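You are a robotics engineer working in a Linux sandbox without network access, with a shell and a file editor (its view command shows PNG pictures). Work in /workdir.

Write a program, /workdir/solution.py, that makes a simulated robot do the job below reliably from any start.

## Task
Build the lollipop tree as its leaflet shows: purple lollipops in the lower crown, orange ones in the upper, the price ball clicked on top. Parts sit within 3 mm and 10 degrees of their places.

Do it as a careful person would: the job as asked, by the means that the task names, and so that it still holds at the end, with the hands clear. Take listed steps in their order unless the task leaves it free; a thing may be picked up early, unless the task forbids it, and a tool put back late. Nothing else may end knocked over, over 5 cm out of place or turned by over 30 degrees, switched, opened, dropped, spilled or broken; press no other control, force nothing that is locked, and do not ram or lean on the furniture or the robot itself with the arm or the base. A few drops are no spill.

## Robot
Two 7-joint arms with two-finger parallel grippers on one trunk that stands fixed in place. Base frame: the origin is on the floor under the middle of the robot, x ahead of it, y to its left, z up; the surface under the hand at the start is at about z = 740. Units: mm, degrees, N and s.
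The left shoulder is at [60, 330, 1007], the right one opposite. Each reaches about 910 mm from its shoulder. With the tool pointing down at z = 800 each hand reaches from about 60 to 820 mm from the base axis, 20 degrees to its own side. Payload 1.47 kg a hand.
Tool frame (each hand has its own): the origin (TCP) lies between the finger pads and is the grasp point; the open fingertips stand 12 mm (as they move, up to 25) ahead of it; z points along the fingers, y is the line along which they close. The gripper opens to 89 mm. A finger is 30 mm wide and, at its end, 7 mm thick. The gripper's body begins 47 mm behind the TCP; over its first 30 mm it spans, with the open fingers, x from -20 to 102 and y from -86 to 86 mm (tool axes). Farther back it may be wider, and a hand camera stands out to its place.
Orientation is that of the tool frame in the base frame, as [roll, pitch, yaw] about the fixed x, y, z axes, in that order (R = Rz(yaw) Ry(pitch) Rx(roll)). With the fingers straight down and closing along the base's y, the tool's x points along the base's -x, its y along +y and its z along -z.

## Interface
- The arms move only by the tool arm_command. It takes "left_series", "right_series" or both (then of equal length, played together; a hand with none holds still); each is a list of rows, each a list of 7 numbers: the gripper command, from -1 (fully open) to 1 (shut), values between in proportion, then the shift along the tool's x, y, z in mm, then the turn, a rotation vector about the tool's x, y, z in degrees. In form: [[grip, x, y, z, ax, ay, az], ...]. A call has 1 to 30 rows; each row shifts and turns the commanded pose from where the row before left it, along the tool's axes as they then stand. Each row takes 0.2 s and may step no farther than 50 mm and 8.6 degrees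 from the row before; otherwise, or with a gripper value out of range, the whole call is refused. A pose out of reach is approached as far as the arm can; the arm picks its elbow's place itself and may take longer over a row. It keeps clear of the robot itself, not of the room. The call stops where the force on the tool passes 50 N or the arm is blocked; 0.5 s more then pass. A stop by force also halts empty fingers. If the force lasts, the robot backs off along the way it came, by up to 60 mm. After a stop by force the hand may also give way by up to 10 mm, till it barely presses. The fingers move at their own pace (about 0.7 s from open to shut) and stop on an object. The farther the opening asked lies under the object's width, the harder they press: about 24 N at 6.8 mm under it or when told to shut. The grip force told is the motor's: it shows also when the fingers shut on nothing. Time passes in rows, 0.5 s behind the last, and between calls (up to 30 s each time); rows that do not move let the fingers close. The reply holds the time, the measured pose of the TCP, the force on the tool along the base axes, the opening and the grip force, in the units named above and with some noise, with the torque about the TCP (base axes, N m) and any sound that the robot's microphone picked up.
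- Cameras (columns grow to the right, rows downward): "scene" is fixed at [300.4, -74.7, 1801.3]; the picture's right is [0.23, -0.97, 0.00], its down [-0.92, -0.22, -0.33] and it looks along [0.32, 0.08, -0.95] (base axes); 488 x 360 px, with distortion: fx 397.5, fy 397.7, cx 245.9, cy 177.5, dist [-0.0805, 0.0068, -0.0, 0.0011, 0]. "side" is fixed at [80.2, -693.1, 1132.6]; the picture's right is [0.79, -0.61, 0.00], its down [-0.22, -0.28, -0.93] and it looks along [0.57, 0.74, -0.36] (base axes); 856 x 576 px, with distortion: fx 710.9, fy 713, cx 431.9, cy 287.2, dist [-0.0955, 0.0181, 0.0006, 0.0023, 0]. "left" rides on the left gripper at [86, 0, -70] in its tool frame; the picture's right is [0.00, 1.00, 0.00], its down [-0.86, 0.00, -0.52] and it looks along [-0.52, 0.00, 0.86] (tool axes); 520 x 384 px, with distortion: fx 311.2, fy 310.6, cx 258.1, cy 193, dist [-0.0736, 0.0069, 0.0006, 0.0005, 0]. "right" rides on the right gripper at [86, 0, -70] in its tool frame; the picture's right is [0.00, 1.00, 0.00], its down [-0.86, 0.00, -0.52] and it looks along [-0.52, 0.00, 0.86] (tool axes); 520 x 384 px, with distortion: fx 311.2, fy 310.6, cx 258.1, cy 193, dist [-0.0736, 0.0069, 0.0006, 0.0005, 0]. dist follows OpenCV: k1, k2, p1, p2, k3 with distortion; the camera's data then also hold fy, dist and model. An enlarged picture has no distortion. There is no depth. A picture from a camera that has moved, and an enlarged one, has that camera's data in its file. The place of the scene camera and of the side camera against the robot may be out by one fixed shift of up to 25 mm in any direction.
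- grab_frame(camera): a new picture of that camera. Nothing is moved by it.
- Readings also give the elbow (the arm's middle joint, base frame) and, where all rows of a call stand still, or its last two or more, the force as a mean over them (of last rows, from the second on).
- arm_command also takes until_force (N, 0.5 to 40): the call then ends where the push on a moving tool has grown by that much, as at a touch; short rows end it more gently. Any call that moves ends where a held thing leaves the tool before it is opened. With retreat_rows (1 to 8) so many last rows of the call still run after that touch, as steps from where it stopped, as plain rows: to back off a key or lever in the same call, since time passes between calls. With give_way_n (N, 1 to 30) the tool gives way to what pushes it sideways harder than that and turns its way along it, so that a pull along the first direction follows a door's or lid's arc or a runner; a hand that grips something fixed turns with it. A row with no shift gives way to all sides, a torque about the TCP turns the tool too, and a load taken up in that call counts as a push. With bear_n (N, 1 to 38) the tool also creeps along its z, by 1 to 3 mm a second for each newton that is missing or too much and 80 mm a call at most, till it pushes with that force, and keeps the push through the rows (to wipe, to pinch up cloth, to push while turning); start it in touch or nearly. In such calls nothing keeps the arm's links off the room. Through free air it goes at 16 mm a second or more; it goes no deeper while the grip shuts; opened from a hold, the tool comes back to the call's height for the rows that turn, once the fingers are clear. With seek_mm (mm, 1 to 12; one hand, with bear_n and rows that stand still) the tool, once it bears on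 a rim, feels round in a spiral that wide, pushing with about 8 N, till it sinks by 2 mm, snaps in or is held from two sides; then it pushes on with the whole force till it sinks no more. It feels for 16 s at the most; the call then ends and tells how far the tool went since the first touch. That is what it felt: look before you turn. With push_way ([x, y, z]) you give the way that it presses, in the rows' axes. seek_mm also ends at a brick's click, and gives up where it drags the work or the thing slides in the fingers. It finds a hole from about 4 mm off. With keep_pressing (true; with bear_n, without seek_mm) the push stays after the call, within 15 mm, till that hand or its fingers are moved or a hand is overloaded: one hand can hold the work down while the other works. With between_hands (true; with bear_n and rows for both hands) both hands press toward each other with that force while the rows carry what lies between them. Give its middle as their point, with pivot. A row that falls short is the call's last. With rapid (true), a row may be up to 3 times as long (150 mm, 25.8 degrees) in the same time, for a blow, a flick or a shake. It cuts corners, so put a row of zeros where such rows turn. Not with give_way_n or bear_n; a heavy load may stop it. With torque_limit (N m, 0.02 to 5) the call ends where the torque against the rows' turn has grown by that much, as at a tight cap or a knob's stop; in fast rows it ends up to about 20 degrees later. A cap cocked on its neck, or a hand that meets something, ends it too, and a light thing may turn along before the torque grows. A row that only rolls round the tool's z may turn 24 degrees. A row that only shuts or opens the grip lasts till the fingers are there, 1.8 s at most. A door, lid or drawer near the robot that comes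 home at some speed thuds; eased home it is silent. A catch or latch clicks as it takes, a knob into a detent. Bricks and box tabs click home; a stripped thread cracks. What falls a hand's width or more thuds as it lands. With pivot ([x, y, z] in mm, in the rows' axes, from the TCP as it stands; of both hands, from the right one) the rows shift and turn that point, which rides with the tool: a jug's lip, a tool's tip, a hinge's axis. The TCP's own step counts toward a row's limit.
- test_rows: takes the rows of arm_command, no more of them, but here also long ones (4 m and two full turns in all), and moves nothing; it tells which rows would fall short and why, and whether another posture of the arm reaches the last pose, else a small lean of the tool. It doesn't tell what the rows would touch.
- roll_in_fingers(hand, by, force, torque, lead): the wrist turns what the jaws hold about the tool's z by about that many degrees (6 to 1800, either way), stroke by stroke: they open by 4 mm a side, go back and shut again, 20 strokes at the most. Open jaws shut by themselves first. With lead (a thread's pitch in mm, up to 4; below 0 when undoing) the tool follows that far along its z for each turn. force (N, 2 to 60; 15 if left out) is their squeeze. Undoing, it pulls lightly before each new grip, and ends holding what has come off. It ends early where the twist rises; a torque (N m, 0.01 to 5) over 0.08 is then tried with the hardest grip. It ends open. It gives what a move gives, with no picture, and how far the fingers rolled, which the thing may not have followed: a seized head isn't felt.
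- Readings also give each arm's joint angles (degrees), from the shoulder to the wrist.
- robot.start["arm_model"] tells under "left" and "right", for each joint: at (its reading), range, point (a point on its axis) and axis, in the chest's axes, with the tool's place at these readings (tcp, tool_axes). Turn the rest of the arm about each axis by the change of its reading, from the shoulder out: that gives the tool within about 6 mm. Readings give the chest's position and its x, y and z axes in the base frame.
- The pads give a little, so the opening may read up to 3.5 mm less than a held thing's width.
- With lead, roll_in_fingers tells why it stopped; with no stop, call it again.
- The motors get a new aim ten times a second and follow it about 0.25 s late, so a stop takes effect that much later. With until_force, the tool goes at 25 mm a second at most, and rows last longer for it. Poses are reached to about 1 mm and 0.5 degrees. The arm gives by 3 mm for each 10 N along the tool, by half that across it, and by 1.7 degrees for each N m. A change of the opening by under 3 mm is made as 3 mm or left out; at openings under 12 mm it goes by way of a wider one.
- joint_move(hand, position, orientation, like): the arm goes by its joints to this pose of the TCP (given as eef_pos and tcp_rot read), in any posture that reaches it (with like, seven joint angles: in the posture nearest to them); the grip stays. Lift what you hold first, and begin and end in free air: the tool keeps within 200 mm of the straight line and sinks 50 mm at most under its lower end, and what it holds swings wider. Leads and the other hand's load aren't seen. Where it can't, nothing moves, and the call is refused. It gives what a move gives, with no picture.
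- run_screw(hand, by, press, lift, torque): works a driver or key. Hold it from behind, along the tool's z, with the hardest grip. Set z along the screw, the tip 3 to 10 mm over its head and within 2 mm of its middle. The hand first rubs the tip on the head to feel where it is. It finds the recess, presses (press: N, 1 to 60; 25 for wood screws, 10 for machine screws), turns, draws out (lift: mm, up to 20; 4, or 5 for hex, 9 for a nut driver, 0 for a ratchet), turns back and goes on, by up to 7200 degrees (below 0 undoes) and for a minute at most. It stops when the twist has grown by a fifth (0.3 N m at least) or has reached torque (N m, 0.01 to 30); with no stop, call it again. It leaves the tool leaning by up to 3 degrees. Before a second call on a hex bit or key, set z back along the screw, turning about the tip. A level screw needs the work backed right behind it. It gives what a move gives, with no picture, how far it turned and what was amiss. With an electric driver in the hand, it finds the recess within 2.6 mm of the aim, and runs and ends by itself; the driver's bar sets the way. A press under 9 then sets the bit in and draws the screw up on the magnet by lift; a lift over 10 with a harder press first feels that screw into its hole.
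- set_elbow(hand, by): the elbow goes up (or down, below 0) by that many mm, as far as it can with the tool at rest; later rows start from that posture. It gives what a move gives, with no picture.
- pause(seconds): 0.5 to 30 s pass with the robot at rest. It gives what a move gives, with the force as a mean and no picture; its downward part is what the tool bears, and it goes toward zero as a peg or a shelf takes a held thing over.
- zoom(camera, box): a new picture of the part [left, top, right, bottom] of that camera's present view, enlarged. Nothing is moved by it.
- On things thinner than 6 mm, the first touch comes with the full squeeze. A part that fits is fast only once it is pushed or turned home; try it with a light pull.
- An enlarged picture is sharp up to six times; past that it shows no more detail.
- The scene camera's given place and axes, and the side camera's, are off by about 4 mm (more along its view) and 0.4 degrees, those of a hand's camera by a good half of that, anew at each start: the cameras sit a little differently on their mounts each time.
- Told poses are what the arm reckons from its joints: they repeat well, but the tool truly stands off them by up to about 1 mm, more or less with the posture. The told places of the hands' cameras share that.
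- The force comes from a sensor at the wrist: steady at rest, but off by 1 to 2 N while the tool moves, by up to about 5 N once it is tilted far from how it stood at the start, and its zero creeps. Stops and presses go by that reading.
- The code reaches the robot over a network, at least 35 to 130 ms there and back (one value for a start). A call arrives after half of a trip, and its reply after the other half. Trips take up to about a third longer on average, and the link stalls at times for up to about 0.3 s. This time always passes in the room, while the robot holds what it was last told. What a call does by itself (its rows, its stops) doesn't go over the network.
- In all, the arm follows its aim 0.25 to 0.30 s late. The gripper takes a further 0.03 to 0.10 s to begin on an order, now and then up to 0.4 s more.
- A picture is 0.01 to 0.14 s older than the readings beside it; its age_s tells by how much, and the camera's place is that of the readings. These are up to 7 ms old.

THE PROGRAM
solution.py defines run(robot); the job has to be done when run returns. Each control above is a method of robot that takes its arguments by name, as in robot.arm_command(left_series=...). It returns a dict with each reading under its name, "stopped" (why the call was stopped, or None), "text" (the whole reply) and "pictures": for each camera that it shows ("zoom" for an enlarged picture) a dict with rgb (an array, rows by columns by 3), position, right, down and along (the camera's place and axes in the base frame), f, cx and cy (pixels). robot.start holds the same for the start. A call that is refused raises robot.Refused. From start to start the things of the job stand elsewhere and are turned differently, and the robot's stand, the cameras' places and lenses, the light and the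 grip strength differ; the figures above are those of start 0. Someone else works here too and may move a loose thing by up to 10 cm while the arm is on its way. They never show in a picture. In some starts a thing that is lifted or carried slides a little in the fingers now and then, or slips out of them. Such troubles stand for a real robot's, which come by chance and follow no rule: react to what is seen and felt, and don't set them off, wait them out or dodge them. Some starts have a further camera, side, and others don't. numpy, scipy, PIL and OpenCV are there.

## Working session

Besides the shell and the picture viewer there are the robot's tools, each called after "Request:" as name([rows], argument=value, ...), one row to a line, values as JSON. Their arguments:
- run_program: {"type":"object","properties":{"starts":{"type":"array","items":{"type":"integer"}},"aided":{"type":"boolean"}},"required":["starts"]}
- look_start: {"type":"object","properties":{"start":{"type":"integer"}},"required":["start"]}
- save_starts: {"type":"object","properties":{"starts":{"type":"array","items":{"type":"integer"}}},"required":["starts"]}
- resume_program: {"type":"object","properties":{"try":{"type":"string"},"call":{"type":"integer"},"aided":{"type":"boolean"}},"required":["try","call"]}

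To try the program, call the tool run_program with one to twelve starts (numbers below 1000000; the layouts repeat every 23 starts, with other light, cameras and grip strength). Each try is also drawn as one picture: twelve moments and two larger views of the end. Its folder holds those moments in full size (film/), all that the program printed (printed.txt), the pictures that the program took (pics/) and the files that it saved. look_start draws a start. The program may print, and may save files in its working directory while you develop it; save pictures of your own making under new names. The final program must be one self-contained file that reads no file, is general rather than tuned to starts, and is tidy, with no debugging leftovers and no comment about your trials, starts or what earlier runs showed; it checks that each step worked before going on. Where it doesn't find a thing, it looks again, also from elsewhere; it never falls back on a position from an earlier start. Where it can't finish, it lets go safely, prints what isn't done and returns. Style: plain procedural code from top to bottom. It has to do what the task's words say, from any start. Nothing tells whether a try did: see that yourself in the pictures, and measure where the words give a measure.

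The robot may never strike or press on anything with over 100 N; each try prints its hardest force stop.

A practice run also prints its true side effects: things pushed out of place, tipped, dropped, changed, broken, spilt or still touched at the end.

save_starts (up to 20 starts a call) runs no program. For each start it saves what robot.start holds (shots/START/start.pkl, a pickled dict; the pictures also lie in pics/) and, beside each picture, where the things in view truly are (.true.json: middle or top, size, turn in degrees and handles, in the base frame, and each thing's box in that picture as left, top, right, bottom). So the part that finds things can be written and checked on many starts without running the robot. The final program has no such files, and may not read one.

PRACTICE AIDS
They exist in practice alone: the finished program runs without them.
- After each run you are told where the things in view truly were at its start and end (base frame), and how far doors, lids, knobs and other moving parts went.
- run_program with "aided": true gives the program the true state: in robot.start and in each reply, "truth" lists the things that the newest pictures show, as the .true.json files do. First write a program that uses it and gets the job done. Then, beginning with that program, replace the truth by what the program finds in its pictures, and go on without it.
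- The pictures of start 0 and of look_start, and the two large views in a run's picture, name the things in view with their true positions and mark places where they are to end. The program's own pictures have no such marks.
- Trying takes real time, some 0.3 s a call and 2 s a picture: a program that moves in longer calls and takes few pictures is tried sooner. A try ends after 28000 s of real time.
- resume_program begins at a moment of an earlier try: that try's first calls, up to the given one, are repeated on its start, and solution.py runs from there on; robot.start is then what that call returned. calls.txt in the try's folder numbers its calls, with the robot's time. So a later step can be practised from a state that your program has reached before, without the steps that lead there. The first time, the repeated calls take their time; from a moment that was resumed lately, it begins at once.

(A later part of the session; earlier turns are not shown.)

```bash
cd /workdir && sed -n 1,560p solution.py
```

```text
"""Builds the lollipop tree: wide crown, spacer, narrow crown, price ball, purple and orange lollipops.

The hand cameras find the room and the parts, whose outlines are fitted to the pictures. Each part
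is gripped so that the same hold also reaches its seat; where no such hold exists, it is first laid
down somewhere handier. It is measured again in the fingers, put in by feel and checked by sight.
Units are mm, degrees and N; poses are 4 x 4 matrices in the base frame.
"""
import cv2
import numpy as np
from numpy.linalg import inv
from scipy import ndimage
from scipy.spatial.transform import Rotation

UP = np.array([0.0, 0.0, 1.0])
TABLE, TABLE_DEPTH = 740.0, 800.0
MAP_STEP = 3.0
MAP_X, MAP_Y = np.arange(-30, 1150, MAP_STEP), np.arange(-850, 850, MAP_STEP)
ROBOT_COLUMNS = [(60, 330, 870, 65), (60, -330, 870, 65), (-95, 0, 1800, 45)]
FULL_OPENING = 89.0
CAMERA_PLACE, CAMERA_PITCH = [85.5, 0.0, -70.5], 31.1

LEAFLET_LEAN, LEAFLET_LENGTH = 28.0, 315.0
BASE_TOP, POST_FOOT, POST_SHOULDER, POST_TOP = 10.0, 20.0, 135.0, 154.0
HUB_HEIGHT, SPACER_HEIGHT = 42.0, 30.0
HEAD_RADIUS, STICK_LENGTH, TUBE_DEPTH = 12.5, 82.8, 25.7
BALL_RADIUS, NECK_LENGTH = 17.85, 30.15
# The first tube's azimuth from a corner of the bore, its mouth's radius and height, and its lean.
TUBES = {"wide crown": (36.0, 45.1, 28.25, 35.0), "narrow crown": (0.0, 30.0, 31.4, 20.0)}
# Where the origin of each part sits on the post, over the stand's foot.
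SEAT_HEIGHT = {"wide crown": POST_FOOT, "spacer": POST_FOOT + HUB_HEIGHT,
               "narrow crown": POST_FOOT + HUB_HEIGHT + SPACER_HEIGHT, "price ball": 172.0}
CROWN_OF = {"purple lollipop": "wide crown", "orange lollipop": "narrow crown"}
ROUND = list(CROWN_OF) + ["price ball"]
STEPS = list(SEAT_HEIGHT) + ["purple lollipop"] * 5 + ["orange lollipop"] * 5
# The gap at which a part is lined up with its seat, and how much wider than it the fingers let go.
ENTRY_GAP, RELEASE_GAP = 6.0, 12.0
# How far a part on the tree, or in the fingers, may be off its known pose: three shifts and three turns.
SEATED_SPREAD, HELD_SPREAD = [2, 2, 0.7, 0.3, 0.3, 3], [2, 0.7, 2, 1.5, 1.5, 1.5]
WORST_COST = 22.0

# The table's colour under white light; then each tone's hue, hue width and range of saturation.
TABLE_COLOUR = np.array([1.0, 0.97, 0.8])
HUES = {"orange": (31, 10, 0.64, 2), "yellow": (47, 9, 0.56, 2), "red": (2, 13, 0.48, 2),
        "purple": (295, 32, 0.3, 2), "blue": (215, 25, 0.33, 2), "wood": (30, 10, 0.33, 0.64)}


# ---------------------------------------------------------------- geometry

def unit(v):
    v = np.asarray(v, float)
    return v / np.maximum(np.linalg.norm(v, axis=-1, keepdims=True), 1e-12)


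def length(v):
    return np.linalg.norm(v, axis=-1)


def wrap(angle, period=360.0):
    return (angle + period / 2) % period - period / 2


def shift(x, y, z):
    """Poses (4 x 4) that only translate; the arguments may be arrays."""
    p = np.stack(np.broadcast_arrays(x, y, z), -1)
    pose = np.tile(np.eye(4), p.shape[:-1] + (1, 1))
    pose[..., :3, 3] = p
    return pose


def turn(axis, degrees):
    """Poses that only turn, about "x", "y" or "z"; the angle may be an array."""
    angle = np.radians(degrees)
    i, j = {"x": (1, 2), "y": (2, 0), "z": (0, 1)}[axis]
    pose = np.tile(np.eye(4), np.shape(angle) + (1, 1))
    pose[..., i, i] = pose[..., j, j] = np.cos(angle)
    pose[..., j, i] = np.sin(angle)
    pose[..., i, j] = -np.sin(angle)
    return pose


def frame(origin, z, x=None):
    """The pose at origin with that z axis and an x axis as near to x as can be."""
    z = unit(z)
    if x is None:
        x = np.where(np.abs(z[..., 2:]) > 0.9, [1.0, 0.0, 0.0], UP)
    y = unit(np.cross(z, x))
    pose = np.tile(np.eye(4), y.shape[:-1] + (1, 1))
    pose[..., :3, 0], pose[..., :3, 1], pose[..., :3, 2], pose[..., :3, 3] = np.cross(y, z), y, z, origin
    return pose


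def small_move(six):
    """The pose for a shift (mm) and a rotation vector (degrees)."""
    pose = shift(*six[:3])
    pose[:3, :3] = Rotation.from_rotvec(six[3:], degrees=True).as_matrix()
    return pose


def place(pose, points):
    """Points (n x 3) given in a frame, or in each of many frames, in the parent's axes."""
    return np.asarray(points, float) @ np.swapaxes(pose[..., :3, :3], -1, -2) + pose[..., None, :3, 3]


def spot(pose, x, y, z):
    return pose[..., :3, :3] @ np.array([x, y, z], float) + pose[..., :3, 3]


def angle_between(a, b):
    return np.degrees(np.arccos(np.clip(np.sum(unit(a) * unit(b), -1), -1, 1)))


def grid(*ranges):
    """All combinations of the ranges' values, as one flat array for each range."""
    return [g.ravel() for g in np.meshgrid(*[np.asarray(r, float) for r in ranges], indexing="ij")]


# ---------------------------------------------------------------- kinematics

def arm_links(start, hand):
    """An arm's link vectors at zero joint angles, where its axes lie along z and y in turn."""
    model = start["arm_model"][hand]
    carried, points, signs = np.eye(4), [], []
    for point, axis, angle in zip(model["point"], model["axis"], model["at"]):
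        points.append(spot(carried, *point))
        signs.append(np.sign(np.sum(carried[:3, :3] @ axis)))
        back = small_move(np.r_[0, 0, 0, -angle * unit(axis)])
        carried = carried @ shift(*point) @ back @ inv(shift(*point))
    flat = np.array([1.0, 0.0, 1.0])
    return {"shoulder": points[0] + start["chest position"],
            "upper": (points[3] - points[0]) * flat,
            "fore": (points[5] - points[3]) * flat,
            "hand": (spot(carried, *model["tcp"]) - points[5]) * flat,
            "signs": np.array(signs), "range": np.array(model["range"], float)}


def link_poses(arm, joints):
    """The frames of the elbow (before and after its joint), the wrist and the tool."""
    a = np.moveaxis(np.asarray(joints) * arm["signs"], -1, 0)
    upper = shift(*arm["shoulder"]) @ turn("z", a[0]) @ turn("y", a[1]) @ turn("z", a[2]) @ shift(*arm["upper"])
    fore = upper @ turn("y", a[3])
    wrist = fore @ shift(*arm["fore"]) @ turn("z", a[4]) @ turn("y", a[5])
    return upper, fore, wrist, wrist @ shift(*arm["hand"]) @ turn("z", a[6] + 180)


def postures(arm, tools):
    """Joint angles that reach the tool poses: (which pose, angles, awkwardness) for each found.

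    The last joint is sampled; the other six follow in closed form.
    """
    def slope(x, z):
        return np.degrees(np.arctan2(x, z))

    upper, fore, hand = arm["upper"], arm["fore"], arm["hand"]
    which, a7 = grid(range(len(tools)), np.arange(-168, 169, 3))
    which = which.astype(int)
    sx, sy, sz = spot(inv(tools), *arm["shoulder"])[which].T
    c7, s7 = np.cos(np.radians(a7)), np.sin(np.radians(a7))
    reach = np.stack([c7 * sx - s7 * sy, s7 * sx + c7 * sy, -sz], -1) - hand
    stretch = (length(reach) ** 2 - upper @ upper - fore @ fore) / (2 * length(upper) * length(fore))
    a4 = slope(*upper[::2]) - slope(*fore[::2]) + np.degrees(np.arccos(np.clip(stretch, -1, 1)))
    bend = np.radians(slope(*upper[::2]) - a4)
    vx, vz = fore[0] + length(upper) * np.sin(bend), fore[2] + length(upper) * np.cos(bend)
    good = (stretch < 0.96) & (stretch > -0.85) & (np.abs(reach[:, 1]) < 0.97 * np.abs(vx))
    which, a7, a4, vx, vz, reach = (np.concatenate([v[good]] * 2) for v in (which, a7, a4, vx, vz, reach))
    a5 = np.degrees(np.arcsin(-reach[:, 1] / vx))
    a5[good.sum():] = wrap(180 - a5[good.sum():])
    a6 = wrap(slope(vx * np.cos(np.radians(a5)), vz) - slope(reach[:, 0], reach[:, 2]))
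    good = (np.abs(a5) < 135) & (a6 > 8) & (a6 < 160)
    which, a4, a5, a6, a7 = (v[good] for v in (which, a4, a5, a6, a7))
    wrist = tools[which] @ turn("z", -a7 - 180) @ shift(*-hand)
    elbow = wrist @ turn("y", -a6) @ turn("z", -a5) @ shift(*-fore) @ turn("y", -a4)
    a1, a3 = slope(elbow[:, 1, 2], elbow[:, 0, 2]), slope(elbow[:, 2, 1], -elbow[:, 2, 0])
    a2 = np.degrees(np.arccos(np.clip(elbow[:, 2, 2], -1, 1)))
    flip = np.abs(a1) + np.abs(a3) > 180
    a1, a2, a3 = wrap(a1 + 180 * flip), np.where(flip, -a2, a2), wrap(a3 + 180 * flip)
    joints = np.stack([a1, a2, a3, a4, a5, a6, a7], -1) * arm["signs"]
    spare = np.minimum(joints - arm["range"][:, 0], arm["range"][:, 1] - joints).min(-1, initial=180)
    swivel = angle_between(elbow[:, :3, 1], np.cross(UP, wrist[:, :3, 3] - arm["shoulder"]))
    awkward = ((swivel / 45) ** 2 + (a5 / 110) ** 2 + (np.maximum(22 - spare, 0) / 14) ** 2
               + (np.maximum(62 - a4, 0) / 18) ** 2 + (np.maximum(a6 - 130, 0) / 20) ** 2)
    good = (spare > 6) & (swivel < 85)
    return which[good], joints[good], awkward[good]


# ---------------------------------------------------------------- solids
# A solid is (pose, half sizes, rounding, is it round): a rounded box or a cylinder about z.

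def box(pose, half, rounding=0.0):
    return pose, np.asarray(half, float) - rounding, rounding, False


def sphere(centre, radius):
    return box(shift(*centre), [radius] * 3, radius)


def rod(a, b, radius):
    a, b = np.asarray(a, float), np.asarray(b, float)
    return frame((a + b) / 2, b - a), np.array([radius, radius, length(b - a) / 2]), 0.0, True


def bar(a, b, half_x, half_y):
    a, b = np.asarray(a, float), np.asarray(b, float)
    return box(frame((a + b) / 2, b - a, [1.0, 0, 0]), [half_x, half_y, length(b - a) / 2 + half_y])


def moved(pose, solids):
    return [(pose @ solid[0],) + solid[1:] for solid in solids]


def distance_to(solid, points):
    pose, half, rounding, is_round = solid
    local = np.abs((points - pose[:3, 3]) @ pose[:3, :3])
    if is_round:
        over = [np.hypot(local[..., 0], local[..., 1]) - half[0], local[..., 2] - half[2]]
    else:
        over = [local[..., k] - half[k] for k in range(3)]
    return np.sqrt(sum(np.maximum(o, 0) ** 2 for o in over)) + np.minimum(np.maximum.reduce(over), 0) - rounding


def gaps(solids, centres, radii, enough=45.0):
    """The gap between each sphere and the nearest solid, cut off at `enough`."""
    flat = centres.reshape(-1, 3)
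    radii = np.broadcast_to(radii, centres.shape[:-1]).ravel()
    gap = np.full(len(flat), enough)
    low = flat[:, 2] - radii - enough
    for solid in solids:
        middle, extent = solid[0][:3, 3], np.abs(solid[0][:3, :3]) @ solid[1] + solid[2]
        near = np.flatnonzero(low < middle[2] + extent[2])
        for k in (1, 0):
            near = near[np.abs(flat[near, k] - middle[k]) < extent[k] + enough + radii[near]]
        if len(near):
            gap[near] = np.minimum(gap[near], distance_to(solid, flat[near]) - radii[near])
    return gap.reshape(centres.shape[:-1])


def hidden(eye, points, solids, margin):
    """Which points have a solid, grown by margin, between them and the eye."""
    rays, far = unit(points - eye), length(points - eye)
    covered = np.zeros(len(points), bool)
    for solid in solids:
        size, middle = length(solid[1]) + solid[2] + abs(margin), solid[0][:3, 3] - eye
        along = rays @ middle
        near = np.flatnonzero(~covered & (middle @ middle - along ** 2 < size ** 2))
        if len(near):
            steps = np.clip(along[near, None] + np.linspace(-size, size, 17), 0, far[near, None])
            covered[near] = distance_to(solid, eye + steps[..., None] * rays[near, None]).min(1) < margin
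    return covered


def tip_reach(opening):
    """How far the fingertips stand ahead of the TCP: the fingers swing on 55 mm links."""
    return np.sqrt(55.0 ** 2 - (opening / 2 - 9.0) ** 2) - 30.0


def finger_joints(opening):
    """The linkage of the finger on the tool's +y side: knuckle, inner root, outer corner, outer root."""
    corner = [0, np.interp(opening, [0, 25, 89], [46, 57, 80]), np.interp(opening, [0, 25, 89], [-42, -46, -66])]
    return np.array([[0, opening / 2 + 11, tip_reach(opening) - 46], [0, 20, -76], corner, [0, 38, -85]])


def finger_solids(opening):
    tip, solids = tip_reach(opening), []
    for side in (1, -1):
        knuckle, inner, corner, outer = finger_joints(opening) * [1, side, 1]
        solids += [box(shift(0, side * (opening / 2 + 3.5), tip - 19.5), [16, 3.5, 19.5]),
                   box(shift(0, side * (opening / 2 + 9.5), tip - 25), [8, 3.5, 17]),
                   bar(knuckle, inner, 14.5, 7), bar(knuckle, corner, 10, 8), bar(corner, outer, 7, 8)]
    return solids + [box(shift(0, 0, -75), [27, 51, 28], 5)]


# ---------------------------------------------------------------- shapes of the things
# A thing's z axis points up when it is built in. Its shape holds: the tone, middle and radius of its
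# blob in a picture, outlines (convex bodies by their corners, with a tone), marks (points, the tone
# that they show and its weight), solids and rests (its poses on the table); for a part also spheres
# round it and grips (the frame at the top of a body that can be gripped, its width and its length).

def turned(profile, sides=36):
    """The corners of a body turned about z from (radius, height) pairs."""
    angles = np.arange(sides) * 2 * np.pi / sides
    return np.concatenate([np.c_[r * np.cos(angles), r * np.sin(angles), np.full(sides, z)] for r, z in profile])


def beads(a, b, radius, count):
    """A row of spheres (x, y, z, radius) from a to b."""
    return np.c_[np.linspace(a, b, count), np.full(count, radius)]


def tube_frames(kind):
    """The frames at a crown's five mouths, with z pointing out of the tube."""
    azimuth, radius, height, lean = TUBES[kind]
    return turn("z", azimuth + 72 * np.arange(5)) @ shift(radius, 0, height) @ turn("y", lean)


def rest_poses(corners, downs):
    """The poses in which a body lies on the table with each of these directions of its own down."""
    poses = inv(frame([0, 0, 0], -unit(downs)))
    return shift(0, 0, TABLE - place(poses, corners)[..., 2].min(-1)) @ poses


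def crown_shape(kind, tone):
    tubes = tube_frames(kind)
    bodies = [turned([(15, 0), (15, HUB_HEIGHT)])] + [place(t, turned([(6, 0), (6, -29.4)], 20)) for t in tubes]
    corners = np.concatenate(bodies)
    between = turn("z", TUBES[kind][0] + 36) @ turn("y", -np.arange(0, 181.0))
    downs = spot(between, 0, 0, -1)
    height = ((corners - [0, 0, 19]) @ downs.T).max(0)
    stable = np.flatnonzero(height == ndimage.minimum_filter1d(height, 25))
    spheres = np.concatenate([beads([0, 0, 9], [0, 0, 33], 16, 3)]
                             + [beads(spot(t, 0, 0, -26), spot(t, 0, 0, -3), 7, 4) for t in tubes])
    return {"tone": tone, "outlines": [(body, tone) for body in bodies], "middle": [0, 0, 21], "radius": 26,
            "solids": [rod([0, 0, 0], HUB_HEIGHT * UP, 15)] + [rod(t[:3, 3], spot(t, 0, 0, -29.4), 6) for t in tubes],
            "rests": rest_poses(corners, downs[stable]), "spheres": spheres,
            "marks": [(np.concatenate([b[::3] * 0.85 + b.mean(0) * 0.15 for b in bodies]), tone, 1)],
            "grips": [(shift(0, 0, HUB_HEIGHT), 30.0, HUB_HEIGHT), (tubes[0], 12.0, 29.4)]}


def spacer_shape():
    body = turned([(12.5, 0), (12.5, SPACER_HEIGHT)])
    corners = turned([(9.8, SPACER_HEIGHT)], 5)
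    return {"tone": "contrast", "middle": [0, 0, 15], "radius": 14,
            "solids": [rod([0, 0, 0], [0, 0, SPACER_HEIGHT], 12.5)],
            "outlines": [(body, None)], "bore": [turned([(8.6, z)], 5) for z in (1.5, SPACER_HEIGHT - 1.5)],
            "rests": rest_poses(body, [[0, 0, -1], [1, 0, 0]]), "spheres": beads([0, 0, 8], [0, 0, 22], 14, 2),
            "marks": [(turned([(11.5, 29), (11.5, 15), (11.5, 2)], 12), "pale", 1),
                      (turned([(11.5, SPACER_HEIGHT)], 15), "light", 0.5),
                      (corners, "light", -0.2), (corners * [-1, 1, 1], "light", 0.2)],
            "grips": [(shift(0, 0, SPACER_HEIGHT), 25.0, SPACER_HEIGHT)]}


def ball_shape():
    latitudes = np.radians(np.linspace(-90, 90, 21))
    body = turned(BALL_RADIUS * np.c_[np.cos(latitudes), np.sin(latitudes)], 44)
    neck = turned([(9.55, -14), (9.55, -NECK_LENGTH)])
    return {"tone": "red", "middle": [0, 0, 0], "radius": 18,
            "marks": [(turned([(7, 16), (13, 12), (15.5, 8), (15.5, -8), (12, -13)], 12), "red", 1),
                      (turned([(17.3, 4), (17.3, -4)], 12), "pale", 0.4),
                      (turned([(8, -21), (8, -28)], 8), "red", 0.5)],
            "outlines": [(body, None), (neck, "red"), (turned([(16.95, 6.2)]), None), (turned([(16.95, -6.2)]), None)],
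            "solids": [sphere([0, 0, 0], BALL_RADIUS), rod([0, 0, -10], [0, 0, -NECK_LENGTH], 9.55)],
            "rests": rest_poses(np.r_[body, neck], [[0, 0, -1], [1, 0, -0.07]]),
            "spheres": np.array([[0, 0, 0, BALL_RADIUS], [0, 0, -22, 11]]), "grips": [(np.eye(4), 35.0, 0)]}


def lollipop_shape(tone):
    latitudes = np.radians(np.linspace(0, 90, 9))
    cap = np.c_[HEAD_RADIUS * np.cos(latitudes), 3.6 + 8.6 * np.sin(latitudes)]
    head = turned(np.r_[cap, cap * [1, -1]], 40)
    stick = turned([(2, -21), (2, 0.5 - STICK_LENGTH), (1.4, -STICK_LENGTH)], 12)
    along = np.linspace(-29, 1.5 - STICK_LENGTH, 9)
    on, off = (np.transpose(grid([0], [-side, side], along)) for side in (1.0, 3.6))
    off = np.r_[off, np.transpose(grid([0], [0], -STICK_LENGTH - np.arange(1.5, 10, 3)))]
    return {"tone": tone, "middle": [0, 0, 0], "radius": HEAD_RADIUS, "outlines": [(head, tone), (stick, "pale")],
            "marks": [(0.85 * head[::23], tone, 1), (turned([(1.5, -15), (1.5, -21)], 4), tone, 0.5),
                      (on, "light", 0.7), (off, "light", -0.7), (on, "pale", 0.6), (off, "pale", -0.6)],
            "solids": [sphere([0, 0, 0], HEAD_RADIUS + 0.3), rod([0, 0, -10], [0, 0, -24.5], 4.5),
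                       rod([0, 0, -24], [0, 0, -STICK_LENGTH], 2)],
            "rests": rest_poses(np.r_[head, stick], [[1, 0, -0.13]]),
            "spheres": np.r_[[[0, 0, 0, 12.7]], beads([0, 0, -16], [0, 0, 2 - STICK_LENGTH], 2.5, 14)],
            "grips": [(np.eye(4), 2 * HEAD_RADIUS, 0), (shift(0, 0, -25), 4.0, 55)]}


def stand_shape():
    post = turned([(8.05, POST_FOOT), (8.05, POST_SHOULDER), (5.7, 141.7)], 5)
    pin = turned([(4, 141.7), (4, POST_TOP - 0.8), (3.2, POST_TOP)], 20)
    corners = turned([(7.3, POST_SHOULDER)], 5)
    return {"tone": "black", "middle": [0, 0, 8], "radius": 66, "rests": [shift(0, 0, TABLE)],
            "marks": [(turned([(63, 8)], 30), "black", 1), (turned([(70, 4)], 30), "black", -1),
                      (corners, "light", 0.1), (corners * [-1, 1, 1], "light", -0.1)],
            "outlines": [(turned([(66, 0), (66, 7.8)], 90), "grey"), (post, None), (pin, None)],
            "solids": [rod(low * UP, high * UP, radius) for low, high, radius in
                       ((0, 8, 66), (0, BASE_TOP, 63), (0, 16, 30), (0, 70, 6.5), (70, POST_SHOULDER, 6.5),
                        (POST_SHOULDER, POST_TOP, 4))]}


def rack_shape():
    corners = np.transpose(grid([-130, 130], [-25, 25], [0, 32]))
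    return {"middle": [0, 0, 16], "outlines": [(corners, "wood")], "solids": [box(shift(0, 0, 16), [130, 25, 16])]}


SHAPES = {"stand": stand_shape(), "rack": rack_shape(), "spacer": spacer_shape(), "price ball": ball_shape(),
          "wide crown": crown_shape("wide crown", "yellow"), "narrow crown": crown_shape("narrow crown", "blue"),
          "purple lollipop": lollipop_shape("purple"), "orange lollipop": lollipop_shape("orange")}

# Spheres round the hand (without its fingers), the upper arm, the forearm and the wrist.
HAND_SPHERES = np.concatenate([
    beads([0, -32, -71], [0, 32, -71], 28, 3), beads([0, -25, -100], [0, 25, -100], 34, 2),
    beads([0, -14, -135], [0, 14, -135], 40, 2), beads([-44, 0, -108], [-44, 0, -93], 22, 2),
    beads([42, 0, -117], [76, 0, -97], 10, 4), [[92, 0, -81, 20]]])
ARM_SPHERES = [np.r_[[[-40, 0, -140, 80]], beads([0, -55, 0], [0, 55, 0], 67, 3)],
               np.concatenate([beads([x, -y, z], [x, y, z], radius, 2) for x, y, z, radius in
                               ((-55, 42, 80, 64), (-78, 10, 170, 52), (-78, 30, 255, 54), (-78, 38, 342, 60))]),
               np.array([[-70, 0, -10, 52], [-76, 0, 35, 46], [-76, 0, 75, 44]])]


def finger_spheres(opening):
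    tip, face = tip_reach(opening), opening / 2
    knuckle, inner, corner, outer = finger_joints(opening)
    across = np.array([8.0, 0, 0])
    spheres = np.concatenate(
        [beads([-12, face + 3.5, z], [12, face + 3.5, z], 3.5, 5) for z in tip - np.array([3.5, 9, 15, 22, 29, 36])]
        + [beads([-14.5, face + y, tip - 0.5], [14.5, face + y, tip - 0.5], 0.5, 2) for y in (0.5, 6.5)]
        + [beads([x, face + 8.5, tip - 13], [x, face + 8.5, tip - 36], 4.7, 4) for x in (-3.5, 3.5)]
        + [beads(knuckle + x, (knuckle + inner) / 2 + x, 8.5, 3) for x in (across, -across)]
        + [beads(knuckle, corner, 10, 4)[1:], beads(corner, outer, 10, 4)[1:3]])
    return np.r_[spheres, spheres * [1, -1, 1, 1]]


def moved_spheres(pose, spheres):
    return np.c_[place(pose, spheres[:, :3]), spheres[:, 3]]


def solids_of(things):
    return [solid for thing in things for solid in moved(thing["pose"], SHAPES[thing["kind"]]["solids"])]


def corners_of(kind, pose):
    return place(pose, np.concatenate([corners for corners, _ in SHAPES[kind]["outlines"]]))


def middle_of(thing):
    return spot(thing["pose"], *SHAPES[thing["kind"]]["middle"])


# ---------------------------------------------------------------- pictures

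def ramp(value, start, end):
    return np.clip((value - start) / (end - start), 0, 1)


def tone_of(colours, tone):
    """How much each white-balanced colour (the table's red is 1) belongs to the tone, from 0 to 1."""
    colours = np.asarray(colours, np.float32)
    hsv = cv2.cvtColor(colours.reshape(1, -1, 3) + np.float32(0.02), cv2.COLOR_RGB2HSV).reshape(colours.shape)
    hue, saturation, value = hsv[..., 0], hsv[..., 1], hsv[..., 2]
    if tone in HUES:
        middle, width, least, most = HUES[tone]
        return (ramp(np.abs(wrap(hue - middle)), width * 1.2, width * 0.8) * ramp(value, 0.07, 0.14)
                * ramp(saturation, least - 0.07, least + 0.07) * ramp(saturation, most + 0.04, most - 0.04))
    blueness = (colours[..., 2] + 0.02) / (colours[..., :2].mean(-1) + 0.02)
    grey = ramp(blueness, 0.85, 0.93) * ramp(saturation, 0.4, 0.3)
    return {"grey": grey, "black": grey * ramp(value, 0.85, 0.6), "light": np.minimum(colours[..., 2], 1.5),
            "pale": ramp(blueness, 0.76, 1.02) * ramp(saturation, 0.35, 0.25),
            "dull": ramp(saturation, 0.5, 0.38)}[tone]


def make_view(arm, picture):
    told = np.eye(4)
    told[:3] = np.c_[picture["right"], picture["down"], picture["along"], picture["position"]]
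    focal = picture["f"]
    image = (picture["rgb"] / arm["table colour"] * TABLE_COLOUR).astype(np.float32)
    return {"arm": arm, "told": told, "camera": told @ arm["mount"], "image": cv2.GaussianBlur(image, (0, 0), 0.7),
            "lens": np.array([[focal, 0, picture["cx"]], [0, picture.get("fy", focal), picture["cy"]], [0, 0, 1]]),
            "distortion": np.array(picture.get("dist", np.zeros(5)), float),
            "fingers": moved(arm["tool"], finger_solids(arm["opening"]))}


def camera_in_tool():
    return shift(*CAMERA_PLACE) @ turn("y", -CAMERA_PITCH) @ turn("z", 90)


def look(cell, arm, points=None, border=8.0):
    """A picture from the hand's camera: whole, or enlarged to the points and a border (mm) round them."""
    robot, hand = cell["robot"], arm["name"]
    if points is not None:
        whole = dict(make_view(arm, robot.start["pictures"][hand]), camera=arm["tool"] @ camera_in_tool())
        size = np.array(whole["image"].shape[1::-1])
        pixels = np.clip(project(whole, points), 0, size)
        pad = border * whole["lens"][0, 0] / length(points - whole["camera"][:3, 3]).mean()
        share = max(np.max((np.ptp(pixels, axis=0) + 2 * pad) / size), 1 / 6)
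        if share < 0.85:
            corner = np.clip((pixels.min(0) + pixels.max(0) - share * size) / 2, 0, (1 - share) * size)
            reply = robot.zoom(camera=hand, box=[int(v) for v in np.r_[corner, corner + share * size]])
            return make_view(arm, reply["pictures"]["zoom"])
    return make_view(arm, robot.grab_frame(camera=hand)["pictures"][hand])


def project(view, points):
    local = (np.asarray(points, float) - view["camera"][:3, 3]) @ view["camera"][:3, :3]
    depth = np.maximum(local[..., 2], 1e-3)
    x, y = np.clip(local[..., 0] / depth, -1.6, 1.6), np.clip(local[..., 1] / depth, -1.6, 1.6)
    k1, k2, p1, p2, k3 = view["distortion"]
    r2 = x * x + y * y
    radial = 1 + r2 * (k1 + r2 * (k2 + r2 * k3))
    x, y = x * radial + 2 * p1 * x * y + p2 * (r2 + 2 * x * x), y * radial + p1 * (r2 + 2 * y * y) + 2 * p2 * x * y
    lens = view["lens"]
    return np.stack([lens[0, 2] + lens[0, 0] * x, lens[1, 2] + lens[1, 1] * y], -1)


def in_picture(view, points, border=2):
    pixels = project(view, points)
    return np.all((pixels >= border) & (pixels <= np.array(view["image"].shape[1::-1]) - 1 - border), -1)


def sample(view, points, image=None):
    """The picture's values where the points show."""
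    image = view["image"] if image is None else image
    pixels = project(view, points).astype(np.float32).reshape(-1, 2)
    count = len(pixels)
    pixels = np.concatenate([pixels, np.zeros((512 - count % 512, 2), np.float32)]).reshape(-1, 512, 2)
    values = cv2.remap(image, pixels, None, cv2.INTER_LINEAR, borderMode=cv2.BORDER_REPLICATE)
    return values.reshape((-1,) + image.shape[2:])[:count].reshape(np.shape(points)[:-1] + image.shape[2:])


def outline(view, corners, spacing):
    """Points along a convex body's outline as the view sees it, and the outward normals there."""
    eye = view["camera"][:3, 3]
    local = place(inv(frame(eye, corners.mean(0) - eye)), corners)
    flat = local[:, :2] / np.maximum(local[:, 2:], 1) * local[:, 2].mean()
    hull = cv2.convexHull(flat.astype(np.float32), clockwise=False, returnPoints=False)[:, 0]
    hull = np.append(hull, hull[0])
    run = np.r_[0, np.cumsum(length(np.diff(flat[hull], axis=0)) + 1e-9)]
    at = np.arange(spacing / 2, run[-1], spacing)
    side = np.searchsorted(run, at) - 1
    share = ((at - run[side]) / np.diff(run)[side])[:, None]
    first, second = corners[hull[side]], corners[hull[side + 1]]
    points = first + share * (second - first)
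    return points, unit(np.cross(second - first, points - eye))


def edge_offsets(view, points, normals, tone, reach, rim):
    """How far outward along each normal the picture's edge lies (mm), and how clear it is (0 to 1).

    The tone has to show inside the edge, but may be washed out over the width of the rim.
    """
    pixel = length(points - view["camera"][:3, 3]) / view["lens"][0, 0]
    step = np.maximum(reach / 15, 0.8 * pixel)
    distance = step[:, None] * np.arange(-19, 20)
    lines = points[:, None] + distance[..., None] * normals[:, None]
    colours, distance = sample(view, lines), distance[:, 4:-4]
    light = (colours - 0.55 * colours.mean(-1, keepdims=True)) / (colours.mean((1, 2), keepdims=True) + 0.1)
    change = length(light[:, 4:-2] - light[:, 2:-4])
    peak = (change[:, 1:-1] >= change[:, :-2]) & (change[:, 1:-1] > change[:, 2:])
    peak &= np.abs(distance) < np.maximum(reach, 6.5 * pixel)[:, None]
    clear = peak * ramp(change[:, 1:-1], 0.015, 0.06) * (0.5 + 0.5 * ramp(change[:, 1:-1], 0.04, 0.3))
    if tone:
        toned = tone_of(colours, tone)
        inside, outside = toned[:, 1:-7], toned[:, 7:-1]
        deeper = sample(view, lines[:, 4:-4] - rim * normals[:, None])
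        if tone == "pale":
            no_shadow = ramp(inside - outside, -0.3, 0) + ramp(inside, 0.4, 0.7) + (points[:, 2:] > TABLE + 40)
            clear *= np.minimum(no_shadow, 1) * tone_of(deeper, "dull")
        else:
            clear *= ramp(np.maximum(inside, tone_of(deeper, tone)) - outside, 0, 1) * ramp(change[:, 1:-1], 0, 0.2)
    best = np.argmax(clear / (1 + (distance / np.maximum(reach, 2 * pixel)[:, None]) ** 2), 1)
    rows = np.arange(len(points))
    before, top, after = (change[rows, best + k] for k in range(3))
    between = np.clip((after - before) / np.maximum(2 * (2 * top - before - after), 1e-6), -0.5, 0.5)
    return distance[rows, best] + between * step, clear[rows, best], pixel


# ---------------------------------------------------------------- fitting shapes to pictures

def edges_of(view, kind, pose, reach, blockers):
    """The points of a thing's outline that show: place, normal, the edge's offset, clearness, pixel size."""
    eye, own, found = view["camera"][:3, 3], moved(pose, SHAPES[kind]["solids"]), []
    for corners, tone in SHAPES[kind]["outlines"]:
        size = np.sort(np.ptp(corners, axis=0))[1]
        points, normals = outline(view, place(pose, corners), 0.8 + size / 25)
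        beside = points + 120 * unit(points - eye) + 1.5 * normals if tone else points
        shows = in_picture(view, points, 4) & ~hidden(eye, beside, own, -0.25)
```

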